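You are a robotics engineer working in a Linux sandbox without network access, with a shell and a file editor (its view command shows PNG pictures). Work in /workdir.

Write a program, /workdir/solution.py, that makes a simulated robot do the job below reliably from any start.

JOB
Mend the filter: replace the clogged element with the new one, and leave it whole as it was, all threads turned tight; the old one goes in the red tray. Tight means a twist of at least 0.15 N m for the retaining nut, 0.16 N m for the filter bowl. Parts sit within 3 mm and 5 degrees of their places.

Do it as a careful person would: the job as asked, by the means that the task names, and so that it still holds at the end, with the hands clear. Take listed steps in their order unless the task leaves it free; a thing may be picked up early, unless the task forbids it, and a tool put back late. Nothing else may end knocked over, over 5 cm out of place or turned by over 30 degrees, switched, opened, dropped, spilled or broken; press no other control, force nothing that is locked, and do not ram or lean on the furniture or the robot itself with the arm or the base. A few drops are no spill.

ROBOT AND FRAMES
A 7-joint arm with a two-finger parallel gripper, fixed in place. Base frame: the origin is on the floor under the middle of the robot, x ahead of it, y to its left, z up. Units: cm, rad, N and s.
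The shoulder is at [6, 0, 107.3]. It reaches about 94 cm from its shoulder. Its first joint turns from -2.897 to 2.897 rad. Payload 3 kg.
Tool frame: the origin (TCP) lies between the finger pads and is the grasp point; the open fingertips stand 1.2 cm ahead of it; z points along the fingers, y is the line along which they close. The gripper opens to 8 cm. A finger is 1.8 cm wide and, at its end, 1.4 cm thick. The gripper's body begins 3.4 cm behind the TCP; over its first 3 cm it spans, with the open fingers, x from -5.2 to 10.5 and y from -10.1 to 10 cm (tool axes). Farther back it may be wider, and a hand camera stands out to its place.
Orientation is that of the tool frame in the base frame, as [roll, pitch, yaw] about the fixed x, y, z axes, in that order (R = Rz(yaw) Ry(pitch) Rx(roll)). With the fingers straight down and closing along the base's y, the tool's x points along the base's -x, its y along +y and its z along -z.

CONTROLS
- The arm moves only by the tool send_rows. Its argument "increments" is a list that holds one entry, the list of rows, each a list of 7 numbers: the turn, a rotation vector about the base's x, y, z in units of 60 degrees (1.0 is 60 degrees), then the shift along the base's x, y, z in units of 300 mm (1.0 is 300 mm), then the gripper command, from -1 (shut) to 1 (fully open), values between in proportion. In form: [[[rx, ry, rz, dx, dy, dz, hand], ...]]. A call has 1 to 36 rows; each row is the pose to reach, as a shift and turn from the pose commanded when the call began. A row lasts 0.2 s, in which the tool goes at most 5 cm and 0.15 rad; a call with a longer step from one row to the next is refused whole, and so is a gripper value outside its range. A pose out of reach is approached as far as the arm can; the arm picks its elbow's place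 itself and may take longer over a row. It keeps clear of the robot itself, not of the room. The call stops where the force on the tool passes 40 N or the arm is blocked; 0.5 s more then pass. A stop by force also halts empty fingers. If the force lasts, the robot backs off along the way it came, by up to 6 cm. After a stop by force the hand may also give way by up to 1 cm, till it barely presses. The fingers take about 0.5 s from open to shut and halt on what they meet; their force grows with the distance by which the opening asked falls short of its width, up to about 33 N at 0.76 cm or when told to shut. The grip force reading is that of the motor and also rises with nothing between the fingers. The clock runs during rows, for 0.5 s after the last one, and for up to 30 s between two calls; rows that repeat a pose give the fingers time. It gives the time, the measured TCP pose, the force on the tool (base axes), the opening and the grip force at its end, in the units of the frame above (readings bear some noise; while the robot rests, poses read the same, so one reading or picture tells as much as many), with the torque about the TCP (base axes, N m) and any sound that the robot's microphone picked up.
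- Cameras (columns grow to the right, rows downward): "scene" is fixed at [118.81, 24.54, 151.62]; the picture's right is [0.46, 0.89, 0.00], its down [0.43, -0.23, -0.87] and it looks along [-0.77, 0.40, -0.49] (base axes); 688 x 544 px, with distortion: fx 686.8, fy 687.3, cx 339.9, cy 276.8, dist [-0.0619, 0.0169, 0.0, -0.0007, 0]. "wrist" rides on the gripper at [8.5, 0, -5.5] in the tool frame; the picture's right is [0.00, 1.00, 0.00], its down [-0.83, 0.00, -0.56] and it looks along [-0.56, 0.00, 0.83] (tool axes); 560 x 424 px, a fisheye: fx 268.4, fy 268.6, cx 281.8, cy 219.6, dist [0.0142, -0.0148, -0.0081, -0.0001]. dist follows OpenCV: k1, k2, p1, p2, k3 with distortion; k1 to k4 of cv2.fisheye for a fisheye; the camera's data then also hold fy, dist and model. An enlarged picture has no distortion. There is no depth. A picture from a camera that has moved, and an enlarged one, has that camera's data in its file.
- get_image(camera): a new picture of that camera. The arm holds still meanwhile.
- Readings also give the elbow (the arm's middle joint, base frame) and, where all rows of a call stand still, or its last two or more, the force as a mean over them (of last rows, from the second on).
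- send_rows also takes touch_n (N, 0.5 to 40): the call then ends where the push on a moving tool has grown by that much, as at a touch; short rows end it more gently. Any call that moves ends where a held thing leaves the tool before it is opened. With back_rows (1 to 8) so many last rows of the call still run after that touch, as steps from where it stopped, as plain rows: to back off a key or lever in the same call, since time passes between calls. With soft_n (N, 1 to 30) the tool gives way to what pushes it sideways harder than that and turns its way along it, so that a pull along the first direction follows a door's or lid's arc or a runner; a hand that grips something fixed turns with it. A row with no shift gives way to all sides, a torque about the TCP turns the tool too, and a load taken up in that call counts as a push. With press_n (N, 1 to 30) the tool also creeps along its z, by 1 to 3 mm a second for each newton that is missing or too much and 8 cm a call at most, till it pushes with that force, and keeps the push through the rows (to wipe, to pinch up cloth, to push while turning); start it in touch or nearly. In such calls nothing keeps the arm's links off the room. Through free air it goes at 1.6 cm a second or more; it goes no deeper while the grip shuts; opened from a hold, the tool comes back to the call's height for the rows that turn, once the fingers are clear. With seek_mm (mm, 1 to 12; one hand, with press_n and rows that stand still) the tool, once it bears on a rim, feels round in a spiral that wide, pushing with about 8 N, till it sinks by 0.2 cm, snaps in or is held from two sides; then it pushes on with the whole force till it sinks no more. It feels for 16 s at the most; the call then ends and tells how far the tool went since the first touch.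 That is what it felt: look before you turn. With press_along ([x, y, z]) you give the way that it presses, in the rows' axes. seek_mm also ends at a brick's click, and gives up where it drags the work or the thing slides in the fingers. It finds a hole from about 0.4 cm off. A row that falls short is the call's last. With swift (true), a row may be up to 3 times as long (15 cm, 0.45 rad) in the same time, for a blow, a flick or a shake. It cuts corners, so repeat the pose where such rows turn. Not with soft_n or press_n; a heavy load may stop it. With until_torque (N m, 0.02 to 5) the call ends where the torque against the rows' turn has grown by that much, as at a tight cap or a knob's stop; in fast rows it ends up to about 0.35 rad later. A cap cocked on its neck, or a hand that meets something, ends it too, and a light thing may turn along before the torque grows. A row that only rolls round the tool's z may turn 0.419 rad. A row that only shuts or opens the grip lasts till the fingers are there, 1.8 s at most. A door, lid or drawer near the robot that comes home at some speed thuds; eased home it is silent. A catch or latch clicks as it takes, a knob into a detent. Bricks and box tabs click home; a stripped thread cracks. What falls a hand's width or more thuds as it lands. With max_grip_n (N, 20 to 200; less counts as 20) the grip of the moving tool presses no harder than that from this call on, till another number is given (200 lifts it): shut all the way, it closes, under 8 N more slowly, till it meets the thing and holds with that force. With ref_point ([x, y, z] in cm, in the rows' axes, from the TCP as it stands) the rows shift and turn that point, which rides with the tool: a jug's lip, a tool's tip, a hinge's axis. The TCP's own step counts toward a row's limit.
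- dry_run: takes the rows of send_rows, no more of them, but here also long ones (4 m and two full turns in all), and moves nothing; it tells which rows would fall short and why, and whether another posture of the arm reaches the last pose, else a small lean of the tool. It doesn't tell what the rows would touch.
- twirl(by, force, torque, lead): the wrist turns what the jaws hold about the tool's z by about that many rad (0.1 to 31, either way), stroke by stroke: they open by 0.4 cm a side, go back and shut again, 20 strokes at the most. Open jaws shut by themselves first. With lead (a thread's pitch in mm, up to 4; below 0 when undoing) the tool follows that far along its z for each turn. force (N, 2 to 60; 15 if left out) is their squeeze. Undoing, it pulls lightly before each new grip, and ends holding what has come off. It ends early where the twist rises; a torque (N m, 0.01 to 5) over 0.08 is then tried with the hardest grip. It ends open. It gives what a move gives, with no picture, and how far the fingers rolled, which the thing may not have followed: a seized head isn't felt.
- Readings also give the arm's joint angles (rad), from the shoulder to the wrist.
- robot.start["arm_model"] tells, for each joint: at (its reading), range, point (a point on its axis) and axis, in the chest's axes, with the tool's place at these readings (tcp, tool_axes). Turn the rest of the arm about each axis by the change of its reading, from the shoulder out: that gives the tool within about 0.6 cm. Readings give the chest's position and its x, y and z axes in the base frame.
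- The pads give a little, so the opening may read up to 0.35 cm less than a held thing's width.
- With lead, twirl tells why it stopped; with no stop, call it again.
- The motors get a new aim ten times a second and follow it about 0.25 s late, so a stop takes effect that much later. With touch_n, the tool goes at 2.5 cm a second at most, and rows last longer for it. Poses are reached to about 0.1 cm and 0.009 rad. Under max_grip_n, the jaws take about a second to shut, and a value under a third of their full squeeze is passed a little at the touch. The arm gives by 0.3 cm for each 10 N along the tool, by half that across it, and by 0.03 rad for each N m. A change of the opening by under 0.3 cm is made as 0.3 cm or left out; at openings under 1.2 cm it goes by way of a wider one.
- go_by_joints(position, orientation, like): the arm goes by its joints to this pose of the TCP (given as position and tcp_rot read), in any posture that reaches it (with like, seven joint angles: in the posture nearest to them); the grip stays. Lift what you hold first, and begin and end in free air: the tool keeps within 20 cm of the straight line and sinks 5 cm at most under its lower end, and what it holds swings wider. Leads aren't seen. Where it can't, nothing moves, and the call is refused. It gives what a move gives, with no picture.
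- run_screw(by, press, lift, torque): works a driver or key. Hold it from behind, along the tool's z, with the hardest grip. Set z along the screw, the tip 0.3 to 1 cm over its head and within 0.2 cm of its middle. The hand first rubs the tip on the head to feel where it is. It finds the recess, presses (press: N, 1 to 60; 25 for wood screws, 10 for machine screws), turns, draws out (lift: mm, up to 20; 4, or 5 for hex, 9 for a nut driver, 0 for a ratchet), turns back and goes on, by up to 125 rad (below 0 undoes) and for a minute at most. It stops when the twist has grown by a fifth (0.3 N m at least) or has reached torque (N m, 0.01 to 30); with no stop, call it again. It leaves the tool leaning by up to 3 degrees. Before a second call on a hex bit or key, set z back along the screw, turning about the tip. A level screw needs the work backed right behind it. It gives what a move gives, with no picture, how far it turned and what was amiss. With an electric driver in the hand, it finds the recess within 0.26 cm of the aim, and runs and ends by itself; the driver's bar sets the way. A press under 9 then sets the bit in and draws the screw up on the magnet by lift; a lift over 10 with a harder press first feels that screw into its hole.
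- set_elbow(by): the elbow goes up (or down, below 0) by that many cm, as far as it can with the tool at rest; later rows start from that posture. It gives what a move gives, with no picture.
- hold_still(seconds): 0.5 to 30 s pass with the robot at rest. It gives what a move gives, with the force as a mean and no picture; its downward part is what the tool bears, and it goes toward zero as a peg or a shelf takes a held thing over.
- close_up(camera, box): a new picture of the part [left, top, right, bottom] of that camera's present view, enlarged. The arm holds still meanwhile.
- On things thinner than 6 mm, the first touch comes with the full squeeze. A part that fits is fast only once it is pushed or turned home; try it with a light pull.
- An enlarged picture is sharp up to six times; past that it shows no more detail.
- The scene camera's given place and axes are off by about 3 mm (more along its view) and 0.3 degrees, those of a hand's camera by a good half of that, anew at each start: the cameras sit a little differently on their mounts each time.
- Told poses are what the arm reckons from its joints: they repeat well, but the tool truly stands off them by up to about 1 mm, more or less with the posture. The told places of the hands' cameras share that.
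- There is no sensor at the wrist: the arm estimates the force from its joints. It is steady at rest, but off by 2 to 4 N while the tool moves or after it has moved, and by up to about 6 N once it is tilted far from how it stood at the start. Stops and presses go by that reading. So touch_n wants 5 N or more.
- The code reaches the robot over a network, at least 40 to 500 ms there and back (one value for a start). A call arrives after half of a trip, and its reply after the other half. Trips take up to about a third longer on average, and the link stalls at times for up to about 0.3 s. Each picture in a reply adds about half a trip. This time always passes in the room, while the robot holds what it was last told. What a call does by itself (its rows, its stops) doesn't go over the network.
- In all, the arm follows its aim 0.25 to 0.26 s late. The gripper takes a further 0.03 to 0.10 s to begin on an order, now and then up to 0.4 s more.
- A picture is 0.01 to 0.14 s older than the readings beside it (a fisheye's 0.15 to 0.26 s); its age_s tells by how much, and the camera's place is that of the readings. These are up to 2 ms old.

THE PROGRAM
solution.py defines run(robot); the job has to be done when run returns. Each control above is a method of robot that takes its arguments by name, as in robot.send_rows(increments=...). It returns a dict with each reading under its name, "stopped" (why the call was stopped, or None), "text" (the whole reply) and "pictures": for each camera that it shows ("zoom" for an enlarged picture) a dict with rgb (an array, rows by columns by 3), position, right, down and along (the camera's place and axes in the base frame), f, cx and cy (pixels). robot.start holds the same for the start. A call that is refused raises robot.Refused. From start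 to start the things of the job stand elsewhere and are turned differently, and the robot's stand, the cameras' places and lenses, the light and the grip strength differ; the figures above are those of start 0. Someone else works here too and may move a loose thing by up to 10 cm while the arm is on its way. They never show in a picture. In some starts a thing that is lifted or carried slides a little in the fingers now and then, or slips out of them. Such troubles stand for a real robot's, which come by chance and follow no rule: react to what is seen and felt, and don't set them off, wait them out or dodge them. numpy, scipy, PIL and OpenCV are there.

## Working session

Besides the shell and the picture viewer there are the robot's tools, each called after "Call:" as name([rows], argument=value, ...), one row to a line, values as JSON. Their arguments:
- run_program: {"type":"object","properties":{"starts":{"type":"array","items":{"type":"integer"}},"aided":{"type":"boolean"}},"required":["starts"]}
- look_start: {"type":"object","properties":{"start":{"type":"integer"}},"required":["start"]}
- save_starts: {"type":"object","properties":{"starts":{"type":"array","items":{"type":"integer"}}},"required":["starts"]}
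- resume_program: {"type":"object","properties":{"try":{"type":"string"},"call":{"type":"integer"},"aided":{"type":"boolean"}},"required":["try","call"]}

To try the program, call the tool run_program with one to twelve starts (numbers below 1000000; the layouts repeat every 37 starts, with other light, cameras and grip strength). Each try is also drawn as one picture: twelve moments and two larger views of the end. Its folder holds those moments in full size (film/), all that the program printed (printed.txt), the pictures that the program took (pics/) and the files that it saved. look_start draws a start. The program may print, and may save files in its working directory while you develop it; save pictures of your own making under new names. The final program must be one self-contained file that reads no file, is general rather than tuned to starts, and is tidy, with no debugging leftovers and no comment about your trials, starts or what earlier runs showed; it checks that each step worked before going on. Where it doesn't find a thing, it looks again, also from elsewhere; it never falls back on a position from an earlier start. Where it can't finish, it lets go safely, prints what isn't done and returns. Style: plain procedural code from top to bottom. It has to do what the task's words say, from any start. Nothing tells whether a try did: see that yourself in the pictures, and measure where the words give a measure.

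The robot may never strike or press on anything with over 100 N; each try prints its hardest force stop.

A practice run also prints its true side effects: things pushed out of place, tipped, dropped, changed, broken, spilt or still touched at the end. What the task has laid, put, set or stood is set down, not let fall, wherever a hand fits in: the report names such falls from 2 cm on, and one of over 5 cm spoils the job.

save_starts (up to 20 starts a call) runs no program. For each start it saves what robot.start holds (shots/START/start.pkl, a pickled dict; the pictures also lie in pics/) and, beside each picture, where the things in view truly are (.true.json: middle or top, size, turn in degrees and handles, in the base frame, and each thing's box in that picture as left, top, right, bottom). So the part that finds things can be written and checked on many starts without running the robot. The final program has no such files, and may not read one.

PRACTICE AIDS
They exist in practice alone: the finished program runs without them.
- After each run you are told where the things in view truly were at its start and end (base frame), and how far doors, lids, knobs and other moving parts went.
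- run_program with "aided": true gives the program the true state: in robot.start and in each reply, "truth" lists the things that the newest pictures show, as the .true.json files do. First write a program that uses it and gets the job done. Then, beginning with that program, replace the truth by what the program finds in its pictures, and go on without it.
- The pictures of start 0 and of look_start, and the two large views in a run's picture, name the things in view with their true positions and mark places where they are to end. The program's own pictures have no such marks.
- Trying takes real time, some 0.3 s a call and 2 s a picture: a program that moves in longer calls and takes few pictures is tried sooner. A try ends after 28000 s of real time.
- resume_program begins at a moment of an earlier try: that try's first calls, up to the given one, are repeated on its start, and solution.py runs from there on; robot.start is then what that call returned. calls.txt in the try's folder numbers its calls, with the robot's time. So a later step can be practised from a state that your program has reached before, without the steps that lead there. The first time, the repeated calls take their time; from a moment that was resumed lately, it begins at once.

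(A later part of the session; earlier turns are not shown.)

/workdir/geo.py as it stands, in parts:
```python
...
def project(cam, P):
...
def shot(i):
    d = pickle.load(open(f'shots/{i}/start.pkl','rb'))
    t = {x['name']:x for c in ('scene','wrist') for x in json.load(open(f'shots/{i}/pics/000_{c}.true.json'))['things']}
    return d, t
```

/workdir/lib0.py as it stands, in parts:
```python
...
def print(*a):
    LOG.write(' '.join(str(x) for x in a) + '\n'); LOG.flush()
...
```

View /workdir/v/a.png

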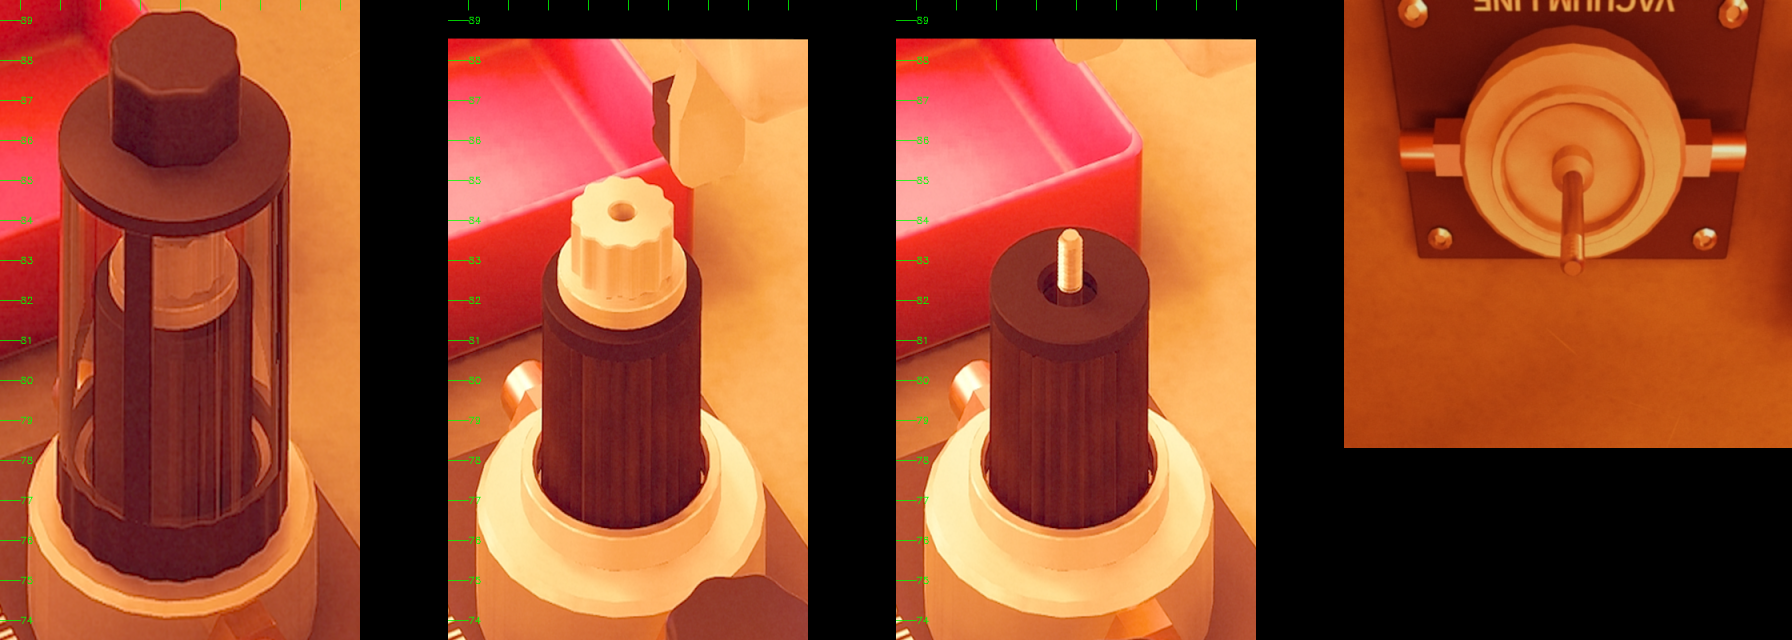

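```bash
cd /workdir; ls; cat lib0.py; cat body.py; cat geo.py; cat mont.py; ls runs
```

```text
body.py
geo.py
lib0.py
mont.py
pics
runs
shots
solution.py
start0
v
import numpy as np, pickle
from scipy.spatial.transform import Rotation as Rot
S = {}
LOG = open('log.txt', 'w')
def print(*a):
    LOG.write(' '.join(str(x) for x in a) + '\n'); LOG.flush()
def down(yaw):
    return Rot.from_euler('xyz', [np.pi, 0, yaw])
def note(r, tag=''):
    if 'position' in r:
        S['r'] = r
    print(tag, '|', ' '.join(l for l in r['text'].split('\n') if not l.startswith(('chest', 'elbow', 'joints allow', 'joint angles'))).replace('position','p').replace('tcp_rot','r').replace('time_s','t').replace('; the commanded pose now lies on the row\'s line, as far along as the tool got',''), 'q7', r['joint angles'][6])
    return r
def pose():
    return np.array(S['r']['position']), Rot.from_euler('xyz', S['r']['tcp_rot'])
def wrap(a, mid=0):
    return (a - mid + np.pi) % (2*np.pi) - np.pi + mid
def az(p):
    return np.arctan2(p[1], p[0]-6)
def move(robot, p=None, yaw=None, hand=None, step=4.5, rest=0, tag='move', **kw):
    p0, R0 = pose()
    y0 = S['r']['tcp_rot'][2]
    p = p0 if p is None else np.array(p, float)
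    if yaw is None: dy = 0
    else:
        w0 = wrap(az(p0) + np.pi - y0, S['r']['joint angles'][6])
        w1 = wrap(az(p) + np.pi - yaw, -0.785)
        dy = (az(p) - az(p0)) - (w1 - w0)
    if hand is not None: S['hand'] = hand
    n = int(max(1, np.ceil(np.linalg.norm(p - p0) / step), np.ceil(abs(dy) / 0.14)))
    done = 0
    while done < n:
        pa, Ra = pose()
        m = min(n - done, 20)
        rows = []
        for k in range(done + 1, done + m + 1):
            rv = (down(y0 + dy * k / n) * Ra.inv()).as_rotvec()
            rows.append([*(rv / (np.pi / 3)), *((p0 + (p - p0) * k / n - pa) / 30), S['hand']])
        done += m
        if done == n: rows += [rows[-1]] * rest
        r = note(robot.send_rows(increments=[[[float(v) for v in row] for row in rows]], **kw), tag)
        if r['stopped']: break
    return r
def truth(r, name):
    for t in r.get('truth', []):
        if t['name'] == name: return t
def show(r):
    for t in r.get('truth', []):
        if t['name'] in ('new element','retaining nut','filter bowl','clogged element'): print('    ', t['name'], t['centre'], t['yaw'], t['tilt'])
def settle(robot, p, yaw, tol=0.035, n=5):
    for k in range(n):
        q, R = pose()
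        e = np.linalg.norm((down(yaw) * R.inv()).as_rotvec())
        if np.linalg.norm(q - p) < tol and e < 0.005: break
        move(robot, p, yaw, rest=1, tag='  settle')
def see(robot, name, cam='wrist'):
    r = robot.get_image(camera=cam); show(r)
    return np.array(truth(r, name)['centre'])
def roll(robot, by, hand, **kw):
    n = int(np.ceil(abs(by) / 0.4))
    rows = [[0, 0, -by * k / n / (np.pi / 3), 0, 0, 0, hand] for k in range(1, n + 1)]
    return note(robot.send_rows(increments=[rows], **kw), 'roll')
def strokes(robot, total, opened, lead):
    while total > 0.01:
        q7 = S['r']['joint angles'][6]
        roll(robot, 1.5 - q7, opened)
        move(robot, hand=-1, rest=1)
        by = min(total, 4.4); total -= by
        roll(robot, -by, -1)
        note(robot.send_rows(increments=[[[0,0,0,0,0,0,opened],[0,0,0,0,0,by/6.283*lead/300,opened]]]), 'open'); S['hand'] = opened
def undo(robot, lead):
    for k in range(6):
        r = note(robot.twirl(by=-30, force=30, lead=-lead), 'twirl')
        if r['stopped']: break
    show(robot.get_image(camera='scene'))
    assert 'come off' in r['stopped']
    S['hand'] = -1
def put(robot, xy, z, yaw, travel):
    move(robot, [*xy, travel], yaw, step=2)
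    move(robot, [*xy, z + 0.8], yaw, step=2)
    move(robot, [*xy, z - 1], step=0.3, touch_n=6)
    move(robot, hand=(S['r']['opening'] + 2) / 4 - 1, rest=1)
    move(robot, [*xy, 92], step=3)
    show(robot.get_image(camera='wrist'))
def take(robot, name, z, yaw, hand, up):
    for k in range(3):
        e = see(robot, name)[:2]
        move(robot, [*e, 92], yaw, hand=hand)
        move(robot, [*e, z + 4], yaw, step=2.5)
        e = see(robot, name)[:2]
        move(robot, [*e, z + 4], yaw, step=2.5)
        move(robot, [*e, z], yaw, step=1.5, rest=1)
        move(robot, hand=-1, rest=1)
        r = move(robot, [*e, up], step=1.5, rest=1)
        if r['opening'] > 2: return
        move(robot, [*e, 92], yaw, hand=hand)
    raise RuntimeError
def screw(robot, c, z, lead, hand):
    yaw = az(c) + np.pi + 2.8
    move(robot, [*c, S['r']['position'][2]], yaw, step=2)
    move(robot, [*c, z + 1], yaw, step=1.5, rest=1)
    settle(robot, [*c, z + 1], yaw, 0.06, 2)
    show(robot.get_image(camera='wrist'))
    move(robot, [*c, z - 1], step=0.2, touch_n=5)
    show(robot.get_image(camera='wrist'))
    note(robot.send_rows(increments=[[[0,0,0,0,0,0,-1]]*5], press_n=5), 'press')
    for k in range(4):
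        roll(robot, 1.1, -1, press_n=5)
    show(robot.get_image(camera='wrist'))
    note(robot.send_rows(increments=[[[0,0,0,0,0,0.2/30,-1]]*3]), 'pull')
    note(robot.send_rows(increments=[[[0,0,0,0,0,0.2/30,-1]]*3]), 'pull')
    note(robot.send_rows(increments=[[[0,0,0,0,0,-0.25/30,-1]]*3]), 'back')
    for k in range(5):
        r = note(robot.twirl(by=30, force=30, lead=lead, torque=0.25), 'twirl')
        show(robot.get_image(camera='wrist'))
        if r['stopped']: break
    S['hand'] = hand
    move(robot, rest=1)
def run(robot):
    S['r'] = robot.start; S['hand'] = 1
    b = truth(robot.start, 'filter bowl'); c = np.array(b['centre'])[:2]
    e = np.array(truth(robot.start, 'new element')['centre'])[:2]
    yaw = az(c) + np.pi
    note(robot.go_by_joints(position=[*c, 106], orientation=[np.pi, 0, yaw], like=[az(c), 0.6, 0, 1.3, 0, 1.2, 0]))
    move(robot, [*c, 87.6], yaw, step=2.5, hand=0.4, rest=1)
    strokes(robot, 15, 0.3, 2)
    show(robot.get_image(camera='wrist'))
    undo(robot, 2)
    p, R = pose()
    r = move(robot, p + [0,0,7.5], step=1.5); assert not r['stopped']
    pb = c + [15, 5]; pn = c + [-3, -11]; yaw = -np.pi/2
    put(robot, pb, 84.5, yaw, 96.5)
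    move(robot, [*c, 92], step=3)
    move(robot, [*c, 84.0], yaw, step=2.5, hand=0.3, rest=1)
    strokes(robot, 33, 0.2, 1)
    show(robot.get_image(camera='wrist'))
    undo(robot, 1)
    p, R = pose()
    r = move(robot, p + [0,0,2], step=1); assert not r['stopped']
    put(robot, pn, 75.5, yaw, 87)
    take(robot, 'clogged element', 81.3, yaw, 0.5, 89)
    t = np.array(truth(robot.get_image(camera='wrist'), 'red tray')['top'][:2])
    put(robot, t, 78.5, np.pi, 89)
    move(robot, [*c, 92], yaw, step=3)
    robot.get_image(camera='wrist')
    robot.close_up(camera='wrist', box=[200,110,360,270])
    take(robot, 'new element', 78.2, yaw, 0.7, 89.5)
    move(robot, [*c, 89.5], yaw, step=2, rest=1)
    show(robot.get_image(camera='wrist'))
    move(robot, [*c, 83], yaw, step=0.5, touch_n=6)
    move(robot, [*c, 80.5], yaw, step=0.3, touch_n=8)
    show(robot.get_image(camera='wrist'))
    move(robot, hand=0.5, rest=1)
    move(robot, [*c, 92], step=3)
    take(robot, 'retaining nut', 75.6, yaw, 0.4, 87)
    screw(robot, c, 85.0, 1, 0.3)
    move(robot, [*c, 92], step=3)
    move(robot, [*c, 92], yaw, step=3)
    take(robot, 'filter bowl', 84.4, yaw, 0.4, 96)
    screw(robot, c, 88.4, 2, 0.4)
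    move(robot, [*c, 97], step=3)
    show(robot.get_image(camera='wrist'))
import numpy as np, cv2, json, pickle
def project(cam, P):
    d = np.asarray(P, float) - np.asarray(cam['position'])
    x, y, z = d @ np.asarray(cam['right']), d @ np.asarray(cam['down']), d @ np.asarray(cam['along'])
    model = cam.get('model')
    if model == 'fisheye':
        k = cam['dist']; r = np.maximum(np.hypot(x, y), 1e-9); t = np.arctan2(r, z); t2 = t*t
        s = t*(1 + t2*(k[0] + t2*(k[1] + t2*(k[2] + t2*k[3]))))/r
        a, b = x*s, y*s; bad = t > 1.12
    else:
        bad = z < 1; z = np.maximum(z, 1); a, b = x/z, y/z
        if model:
            k1,k2,p1,p2,k3 = cam['dist']; r2 = a*a+b*b; bad = bad | (r2 > 1); g = 1+r2*(k1+r2*(k2+r2*k3))
            a, b = a*g+2*p1*a*b+p2*(r2+2*a*a), b*g+p1*(r2+2*b*b)+2*p2*a*b
    uv = np.stack([cam['f']*a+cam['cx'], cam.get('fy', cam['f'])*b+cam['cy']], -1)
    uv[bad] = -1000
    return uv
def ortho(cam, c, z, half, res, yaw=0):
    g = np.arange(-half, half+res/2, res); U, V = np.meshgrid(g, -g)
    X = c[0] + np.cos(yaw)*U - np.sin(yaw)*V; Y = c[1] + np.sin(yaw)*U + np.cos(yaw)*V
    uv = project(cam, np.stack([X, Y, np.full_like(X, z)], -1)).astype(np.float32)
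    return cv2.remap(cam['rgb'], uv[...,0], uv[...,1], cv2.INTER_LINEAR)
def load(path):
    path = path[:-4] if path.endswith('.png') else path
    cam = json.load(open(path+'.json')); cam['rgb'] = cv2.imread(path+'.png')[..., ::-1].copy()
    for k in ('position','right','down','along'): cam[k] = np.array(cam[k])
    return cam
def shot(i):
    d = pickle.load(open(f'shots/{i}/start.pkl','rb'))
    t = {x['name']:x for c in ('scene','wrist') for x in json.load(open(f'shots/{i}/pics/000_{c}.true.json'))['things']}
    return d, t
import sys,cv2,numpy as np,os
def mont(fs,out,cols=3,scale=1.0,gamma=1.0):
    ims=[cv2.imread(f) if isinstance(f,str) else f for f in fs]
    H=max(i.shape[0] for i in ims);W=max(i.shape[1] for i in ims)
    o=[]
    for f,i in zip(fs,ims):
        if gamma!=1: i=(255*(i/255.)**gamma).astype(np.uint8)
        i=cv2.copyMakeBorder(i,0,H-i.shape[0],0,W-i.shape[1],0)
        if isinstance(f,str): cv2.putText(i,os.path.basename(f)[:-4],(5,18),0,0.6,(0,255,0),1)
        o.append(i)
    while len(o)%cols: o.append(np.zeros_like(o[0]))
    m=np.vstack([np.hstack(o[r:r+cols]) for r in range(0,len(o),cols)])
    if scale!=1: m=cv2.resize(m,None,fx=scale,fy=scale,interpolation=cv2.INTER_AREA)
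    cv2.imwrite(out,m)
if __name__=='__main__':
    cols=int(os.environ.get('C',3)); mont(sys.argv[1:],os.environ.get('O','v/a.png'),cols,float(os.environ.get('S',1)),float(os.environ.get('G',1)))
003_start0
004_start0
005_start0
006_start0
007_start0
008_start0
009_start0
010_start17
010_start19
010_start3
010_start33
010_start36
010_start4
010_start6
010_start7
011_start3
011_start36
```

```bash
cd /workdir; ls runs/011_start3 runs/011_start3/pics runs/010_start17/pics runs/009_start0/pics; cat shots/0/pics/000_scene.true.json | head -c 3000
```

```text
runs/009_start0/pics:
000_scene.json
000_scene.png
000_wrist.json
000_wrist.png
010_scene.json
010_scene.png
013_scene.json
013_scene.png
033_scene.json
033_scene.png
036_scene.json
036_scene.png
039_scene.json
039_scene.png
040_wrist.json
040_wrist.png
042_wrist.json
042_wrist.png
045_wrist.json
045_wrist.png
046_zoom.json
046_zoom.png
047_zoom.json
047_zoom.png
051_wrist.json
051_wrist.png
054_wrist.json
054_wrist.png
059_wrist.json
059_wrist.png
060_zoom.json
060_zoom.png
068_wrist.json
068_wrist.png
071_wrist.json
071_wrist.png
072_zoom.json
072_zoom.png
075_wrist.json
075_wrist.png
080_wrist.json
080_wrist.png
082_wrist.json
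082_wrist.png
083_zoom.json
083_zoom.png
084_zoom.json
084_zoom.png

runs/010_start17/pics:
000_scene.json
000_scene.png
000_wrist.json
000_wrist.png
005_wrist.json
005_wrist.png
013_wrist.json
013_wrist.png
019_wrist.json
019_wrist.png
028_wrist.json
028_wrist.png
034_wrist.json
034_wrist.png
042_wrist.json
042_wrist.png
048_wrist.json
048_wrist.png
057_wrist.json
057_wrist.png
063_wrist.json
063_wrist.png
071_wrist.json
071_wrist.png

runs/011_start3:
calls.txt
film
film.png
log.txt
pics
printed.txt
solution.py

runs/011_start3/pics:
000_scene.json
000_scene.png
000_wrist.json
000_wrist.png
025_wrist.json
025_wrist.png
028_scene.json
028_scene.png
041_wrist.json
041_wrist.png
086_wrist.json
086_wrist.png
089_scene.json
089_scene.png
098_wrist.json
098_wrist.png
099_wrist.json
099_wrist.png
102_wrist.json
102_wrist.png
108_wrist.json
108_wrist.png
115_wrist.json
115_wrist.png
117_wrist.json
117_wrist.png
118_zoom.json
118_zoom.png
119_wrist.json
119_wrist.png
122_wrist.json
122_wrist.png
129_wrist.json
129_wrist.png
132_wrist.json
132_wrist.png
136_wrist.json
136_wrist.png
139_wrist.json
139_wrist.png
148_wrist.json
148_wrist.png
150_wrist.json
150_wrist.png
156_wrist.json
156_wrist.png
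163_wrist.json
163_wrist.png
166_wrist.json
166_wrist.png
169_wrist.json
169_wrist.png
173_wrist.json
173_wrist.png
176_wrist.json
176_wrist.png
185_wrist.json
185_wrist.png
188_wrist.json
188_wrist.png
194_wrist.json
194_wrist.png
200_wrist.json
200_wrist.png
203_wrist.json
203_wrist.png
{"time_s": 0.0, "things": [{"name": "new element", "centre": [38.8, 79.9, 76.6], "size": [4.0, 3.9, 5.2], "yaw": 54.0, "tilt": 0, "foot_top_z": [74.0, 79.2], "box": [396, 362, 421, 400]}, {"name": "retaining nut", "centre": [34.7, 68.0, 83.3], "size": [3.2, 3.0, 1.8], "yaw": 0.0, "tilt": 0, "foot_top_z": [82.4, 84.2], "box": [328, 354, 347, 366]}, {"name": "filter bowl", "centre": [34.7, 68.0, 82.7], "size": [5.8, 5.8, 11.0], "yaw": 0.0, "tilt": 0, "foot_top_z": [77.2, 88.2], "box": [320, 326, 355, 395]}, {"name": "clogged element", "centre": [34.7, 68.0, 79.8], "size": [4.0, 3.9, 5.2], "yaw": 0.0, "tilt": 0, "foot_top_z": [77.2, 82.4], "box": [326, 356, 349, 387]}, {"name": "red tray", "top": [19.7, 70.0, 74.4], "size": [10.4, 10.4], "yaw": 180.0}]}
```

View /workdir/start0/pics/000_scene.png

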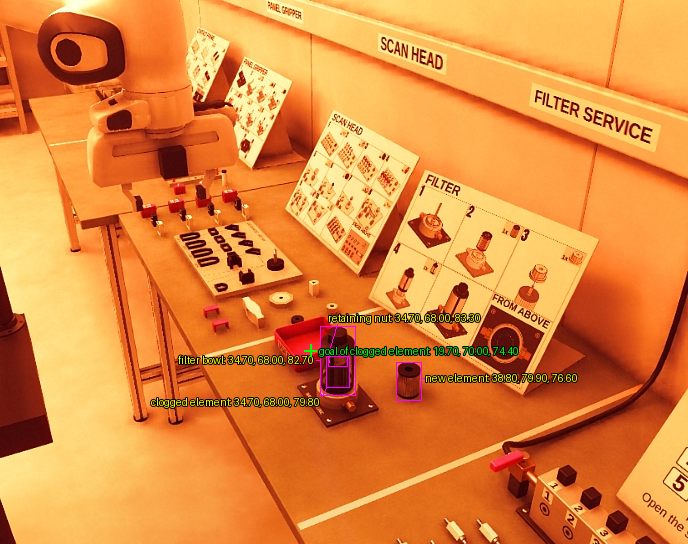

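View /workdir/start0/pics/000_wrist.png

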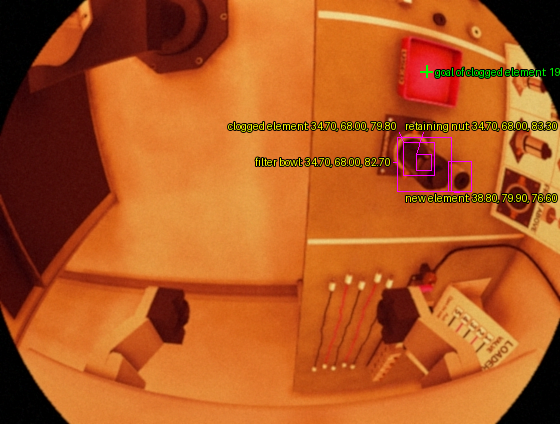

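```bash
cd /workdir; C=4 S=0.62 python3 mont.py $(for i in 1 2 3 5 6 8 11 13 18 21 27 28; do echo shots/$i/pics/000_scene.png; done); O=v/b.png C=4 S=0.72 python3 mont.py $(for i in 1 2 3 5 6 8 11 13 18 21 27 28; do echo shots/$i/pics/000_wrist.png; done)
python3 -c "
from geo import *
for i in range(37):
    d,t=shot(i)
    b=t.get('filter bowl'); e=t.get('new element'); r=t.get('red tray')
    c=np.array(b['centre'][:2]); 
    sc=d['pictures']['scene']
    print(i, 'F',c, b['yaw'], 'E', e and e['centre'][:2], 'T', r and r['top'][:2], 'tcp', d['position'], round(d['tcp_rot'][2],2), 'q', np.round(d['joint angles'],1), 'sc', np.round(sc['position']), project(sc,[[*c,80]])[0].round())
"
```

```text
0 F [34.7 68. ] 0.0 E [38.8, 79.9] T [19.7, 70.0] tcp [28.67, 44.69, 114.35] 3.14 q [ 1.1 -0.2  0.   2.1  0.   1.2  1.1] sc [119.  25. 152.] [338. 371.]
1 F [12.5 62.4] -45.0 E [34.2, 62.1] T [3.3, 74.5] tcp [-6.05, 48.09, 116.19] 3.14 q [ 0.8 -0.4  0.9  2.1  0.3  1.3  1.6] sc [-78.  90. 166.] [343. 318.]
2 F [29.7 73. ] 0.0 E [35.3, 61.8] T [14.7, 75.0] tcp [-17.16, 45.37, 106.91] -3.14 q [ 1.9 -0.1  0.1  2.2  0.   1.   2. ] sc [ 58.  17. 159.] [436. 320.]
3 F [24.7 68. ] 0.0 E [40.7, 58.5] T [9.7, 70.0] tcp [-11.73, 47.08, 111.43] 3.14 q [ 1.1 -0.2  0.7  2.1  0.2  1.2  1.8] sc [ 62.  11. 143.] [431. 340.]
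4 F [34.7 68. ] 0.0 E [51.7, 61.7] T [19.7, 70.0] tcp [-11.82, 47.06, 112.24] 3.14 q [ 1.2 -0.2  0.7  2.1  0.2  1.2  1.8] sc [ 79.  22. 152.] [403. 346.]
5 F [48.  20.3] -90.0 E [59.2, 14.7] T [50.0, 35.3] tcp [44.99, -15.98, 109.32] -3.14 q [-0.3 -0.4 -0.1  2.4 -0.   1.1 -0.4] sc [ -4.  53. 147.] [330. 353.]
6 F [19.7 78. ] 0.0 E [39.8, 68.8] T [4.7, 80.0] tcp [-17.27, 36.95, 116.65] 3.14 q [ 1.  -0.7  0.9  2.2  0.5  1.5  1.7] sc [ 60.  19. 159.] [485. 318.]
7 F [19.7 73. ] 0.0 E [44.7, 69.3] T [4.7, 75.0] tcp [-16.82, 45.54, 116.4] 3.14 q [ 1.9 -0.2  0.1  2.   0.   1.3  2. ] sc [ 71.  28. 152.] [402. 330.]
8 F [29.7 68. ] 0.0 E [41.3, 67.8] T [14.7, 70.0] tcp [16.77, 48.33, 107.06] -3.14 q [ 1.4 -0.2  0.   2.2  0.   1.   1.4] sc [-24.  46. 152.] [361. 323.]
9 F [34.7 68. ] 0.0 E [34.3, 57.1] T [19.7, 70.0] tcp [42.82, 30.3, 112.63] 3.14 q [ 0.7 -0.2  0.   2.2  0.   1.2  0.7] sc [-46.  71. 144.] [336. 319.]
10 F [29.7 68. ] 0.0 E [35.7, 58.5] T [14.7, 70.0] tcp [3.24, 43.68, 113.57] 3.14 q [ 1.1 -0.4  0.5  2.3  0.2  1.2  1.5] sc [ 81.  34. 142.] [411. 384.]
11 F [29.7 68. ] 0.0 E [40.8, 73.7] T [14.7, 70.0] tcp [-6.19, 47.07, 112.19] -3.14 q [ 0.9 -0.3  0.8  2.2  0.2  1.2  1.6] sc [ 76.   0. 171.] [410. 350.]
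12 F [24.7 73. ] 0.0 E [25.0, 62.8] T [9.7, 75.0] tcp [22.87, 37.13, 108.01] -3.14 q [ 1.1 -0.4  0.   2.5  0.   1.1  1.1] sc [102.  26. 171.] [368. 344.]
13 F [19.7 73. ] 0.0 E [30.9, 68.8] T [4.7, 75.0] tcp [8.03, 47.94, 114.22] -3.14 q [ 1.1 -0.3  0.4  2.2  0.1  1.2  1.4] sc [ 73.  49. 148.] [384. 360.]
14 F [29.7 68. ] 0.0 E [36.5, 57.9] T [14.7, 70.0] tcp [27.09, 49.01, 116.28] 3.14 q [ 1.2 -0.1  0.   1.9  0.   1.3  1.2] sc [-32.  33. 148.] [313. 330.]
15 F [29.7 68. ] 0.0 E [40.3, 65.4] T [14.7, 70.0] tcp [23.11, 34.72, 107.59] -3.14 q [ 1.1 -0.5  0.   2.6  0.   1.1  1.1] sc [-41.  49. 138.] [308. 338.]
16 F [68.  30.3] -90.0 E [75.4, 19.4] T [70.0, 45.3] tcp [37.02, -13.44, 116.53] 3.14 q [-0.3 -0.7 -0.1  2.5 -0.1  1.4 -0.3] sc [ 45. -41. 163.] [340. 346.]
17 F [29.7 68. ] 0.0 E [42.2, 63.6] T [14.7, 70.0] tcp [8.38, 42.44, 111.57] 3.14 q [ 1.2 -0.4  0.2  2.4  0.1  1.2  1.4] sc [ 88.  32. 135.] [384. 372.]
18 F [24.7 73. ] 0.0 E [37.1, 76.3] T [9.7, 75.0] tcp [13.12, 42.21, 110.63] -3.14 q [ 1.4 -0.4  0.   2.4  0.   1.1  1.4] sc [-40.  49. 146.] [364. 333.]
19 F [24.7 73. ] 0.0 E [39.3, 72.1] T [9.7, 75.0] tcp [4.39, 41.79, 115.22] 3.14 q [ 1.1 -0.5  0.4  2.3  0.2  1.3  1.4] sc [ 74.   5. 181.] [413. 335.]
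20 F [64.7 43. ] 0.0 E [61.9, 54.7] T [49.7, 45.0] tcp [16.74, 39.44, 112.54] 3.14 q [ 1.3 -0.5  0.   2.4  0.   1.2  1.3] sc [105.  27. 155.] [346. 447.]
21 F [14.7 68. ] 0.0 E [13.2, 79.3] T [-0.3, 70.0] tcp [38.12, 31.27, 107.67] -3.14 q [ 0.8 -0.3  0.   2.4  0.   1.1  0.8] sc [-86.  26. 160.] [314. 321.]
22 F [14.7 78. ] 0.0 E [9.5, 67.7] T [-0.3, 80.0] tcp [4.14, 48.69, 110.77] -3.14 q [ 1.  -0.2  0.5  2.2  0.1  1.1  1.5] sc [ 76.  49. 137.] [409. 401.]
23 F [29.7 73. ] 0.0 E [56.0, 63.2] T [14.7, 75.0] tcp [36.4, 32.1, 110.01] -3.14 q [ 0.8 -0.3  0.   2.4  0.   1.1  0.8] sc [106.  40. 137.] [406. 319.]
24 F [63.  25.3] -90.0 E [76.3, 14.8] T [65.0, 40.3] tcp [36.59, 32.66, 106.56] -3.14 q [ 0.8 -0.3  0.   2.4  0.   1.   0.8] sc [ 31. 113. 174.] [389. 312.]
25 F [24.7 73. ] 0.0 E [42.8, 75.5] T [9.7, 75.0] tcp [30.99, 46.63, 111.89] 3.14 q [ 1.  -0.1  0.   2.   0.   1.2  1.1] sc [-67.  36. 153.] [325. 327.]
26 F [34.7 73. ] 0.0 E [45.3, 61.4] T [19.7, 75.0] tcp [41.61, 25.01, 106.64] 3.14 q [ 0.6 -0.3  0.   2.4  0.   1.   0.6] sc [-32.  30. 148.] [316. 331.]
27 F [24.7 68. ] 0.0 E [16.7, 81.6] T [9.7, 70.0] tcp [-20.01, 35.83, 111.91] -3.14 q [ 1.  -0.7  1.   2.3  0.6  1.4  1.7] sc [-65.  44. 139.] [303. 338.]
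28 F [19.7 68. ] 0.0 E [17.3, 80.5] T [36.1, 70.0] tcp [31.46, 46.3, 109.13] -3.14 q [ 1.  -0.1  0.   2.1  0.   1.1  1.1] sc [-44.  59. 144.] [349. 357.]
29 F [19.7 78. ] 0.0 E [25.2, 66.1] T [4.7, 80.0] tcp [30.41, 37.8, 110.26] -3.14 q [ 1.3 -0.3 -0.3  2.3 -0.1  1.1  1.1] sc [ 96.  40. 180.] [352. 325.]
30 F [48.  50.3] -90.0 E [56.8, 45.8] T [50.0, 65.3] tcp [32.25, 41.99, 112.29] 3.14 q [ 1.  -0.2  0.   2.2  0.   1.2  1. ] sc [ 17.  92. 157.] [328. 319.]
31 F [63.  35.3] -90.0 E [74.3, 27.2] T [65.0, 50.3] tcp [54.28, -0.18, 111.39] 3.14 q [ 0.  -0.2 -0.   2.2 -0.   1.2 -0. ] sc [ 24.  85. 138.] [323. 346.]
32 F [34.7 63. ] 0.0 E [48.7, 66.6] T [19.7, 65.0] tcp [15.41, 36.32, 108.46] 3.14 q [ 1.3 -0.5  0.   2.6  0.   1.1  1.3] sc [ 91.  31. 144.] [379. 369.]
33 F [14.7 68. ] 0.0 E [31.9, 54.8] T [-0.3, 70.0] tcp [36.66, 31.77, 110.87] 3.14 q [ 0.8 -0.3  0.   2.3  0.   1.1  0.8] sc [ 76.  42. 150.] [410. 330.]
34 F [14.7 68. ] 0.0 E [37.8, 68.8] T [-0.3, 70.0] tcp [22.94, 38.99, 110.81] 3.14 q [ 1.2 -0.4  0.   2.4  0.   1.2  1.2] sc [-92.  59. 154.] [354. 325.]
35 F [29.7 73. ] 0.0 E [50.9, 64.8] T [14.7, 75.0] tcp [-2.97, 43.19, 115.11] -3.14 q [ 1.  -0.5  0.6  2.2  0.3  1.3  1.5] sc [115.  12. 157.] [393. 326.]
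36 F [19.7 68. ] 0.0 E [33.4, 61.0] T [4.7, 70.0] tcp [-13.83, 37.24, 116.73] 3.14 q [ 1.  -0.7  0.8  2.2  0.5  1.5  1.6] sc [104.  34. 175.] [369. 348.]
```

View /workdir/v/a.png

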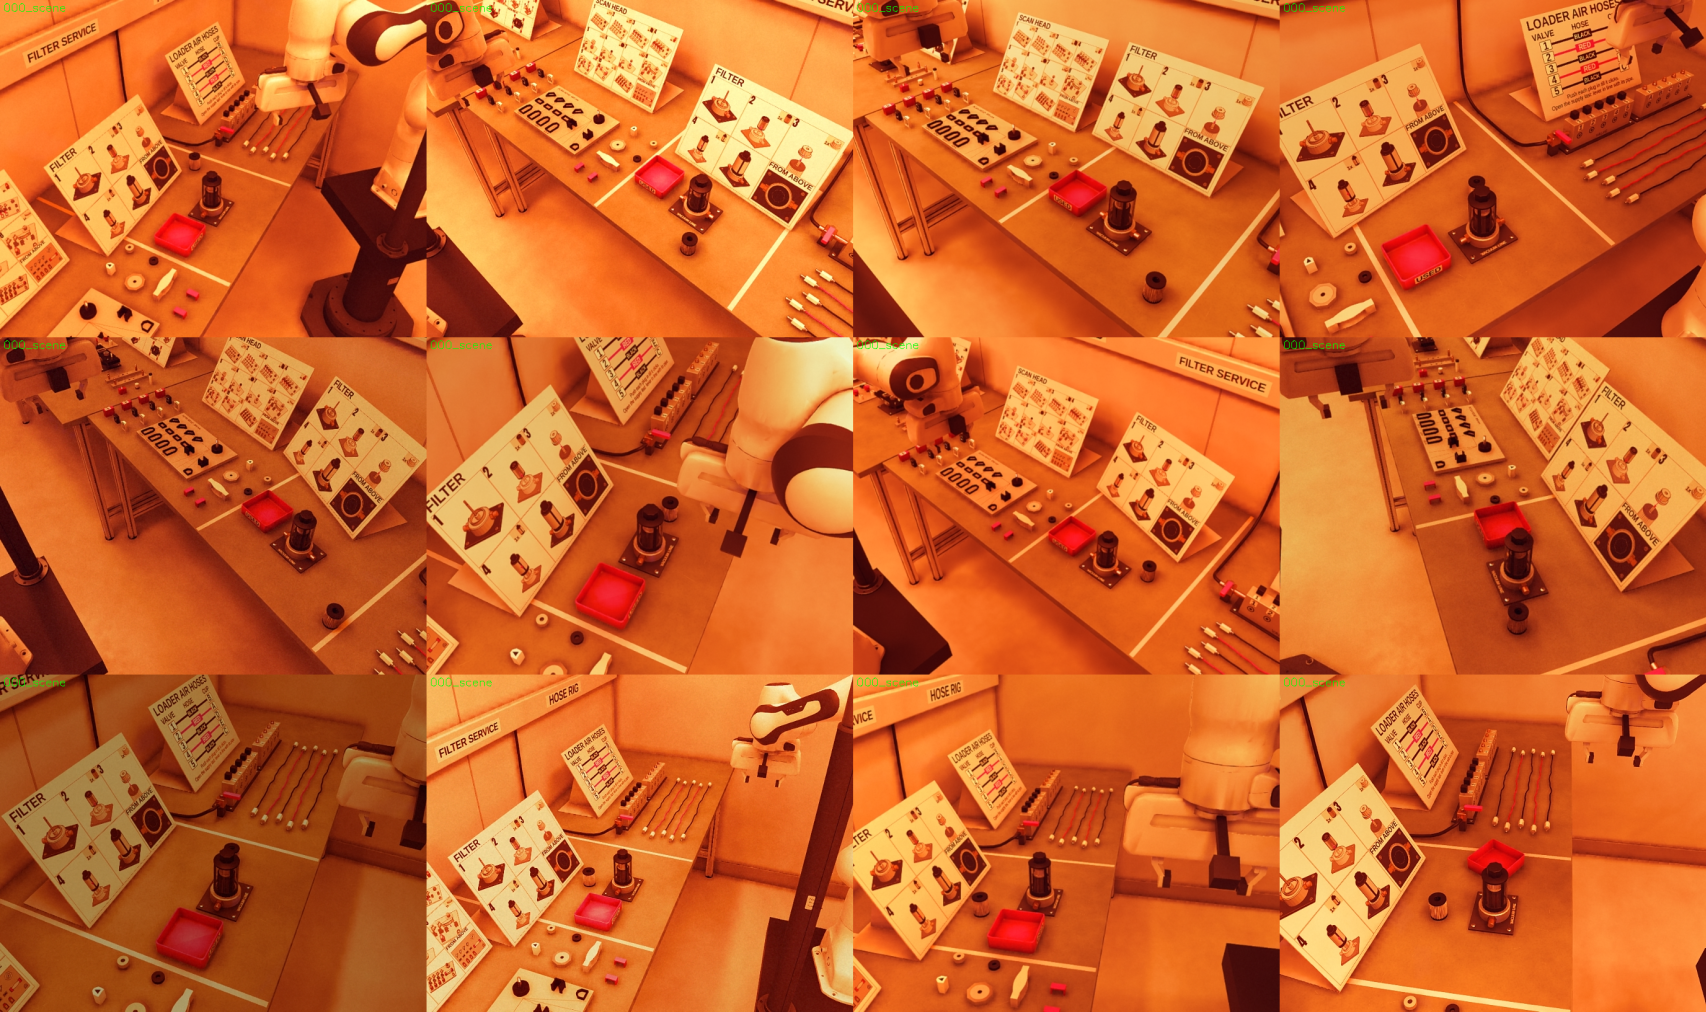

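View /workdir/v/b.png

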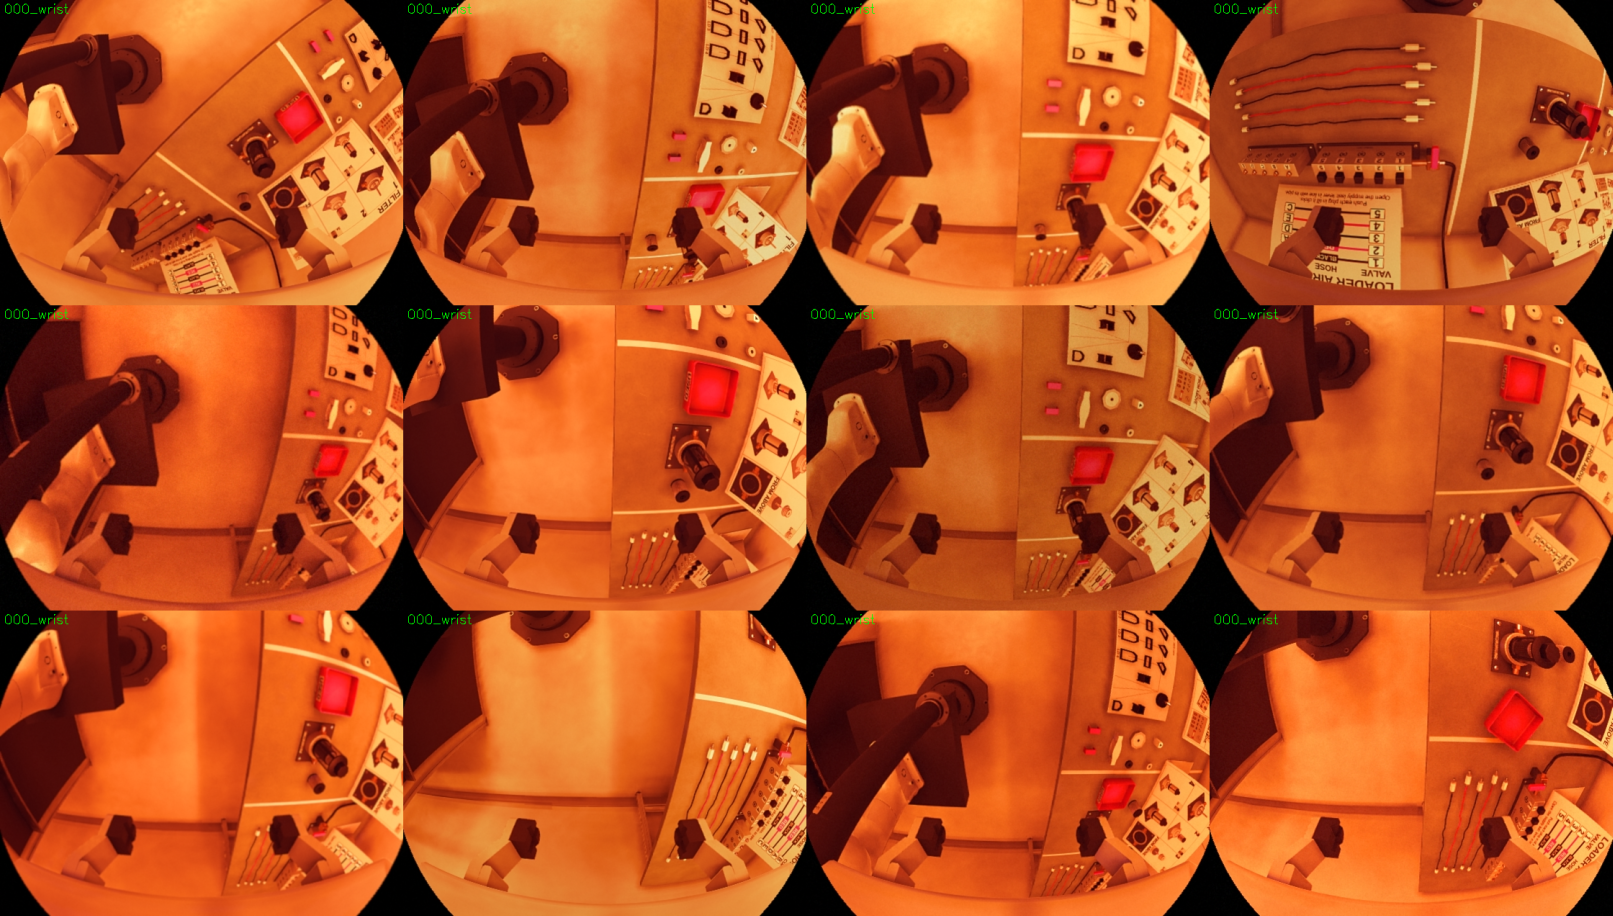

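```bash
cd /workdir; C=3 S=1 python3 mont.py $(for i in 025_wrist 041_wrist 098_wrist 117_wrist 118_zoom 139_wrist 148_wrist 163_wrist 176_wrist; do echo runs/011_start3/pics/$i.png; done)
```

```text
(no output)
```

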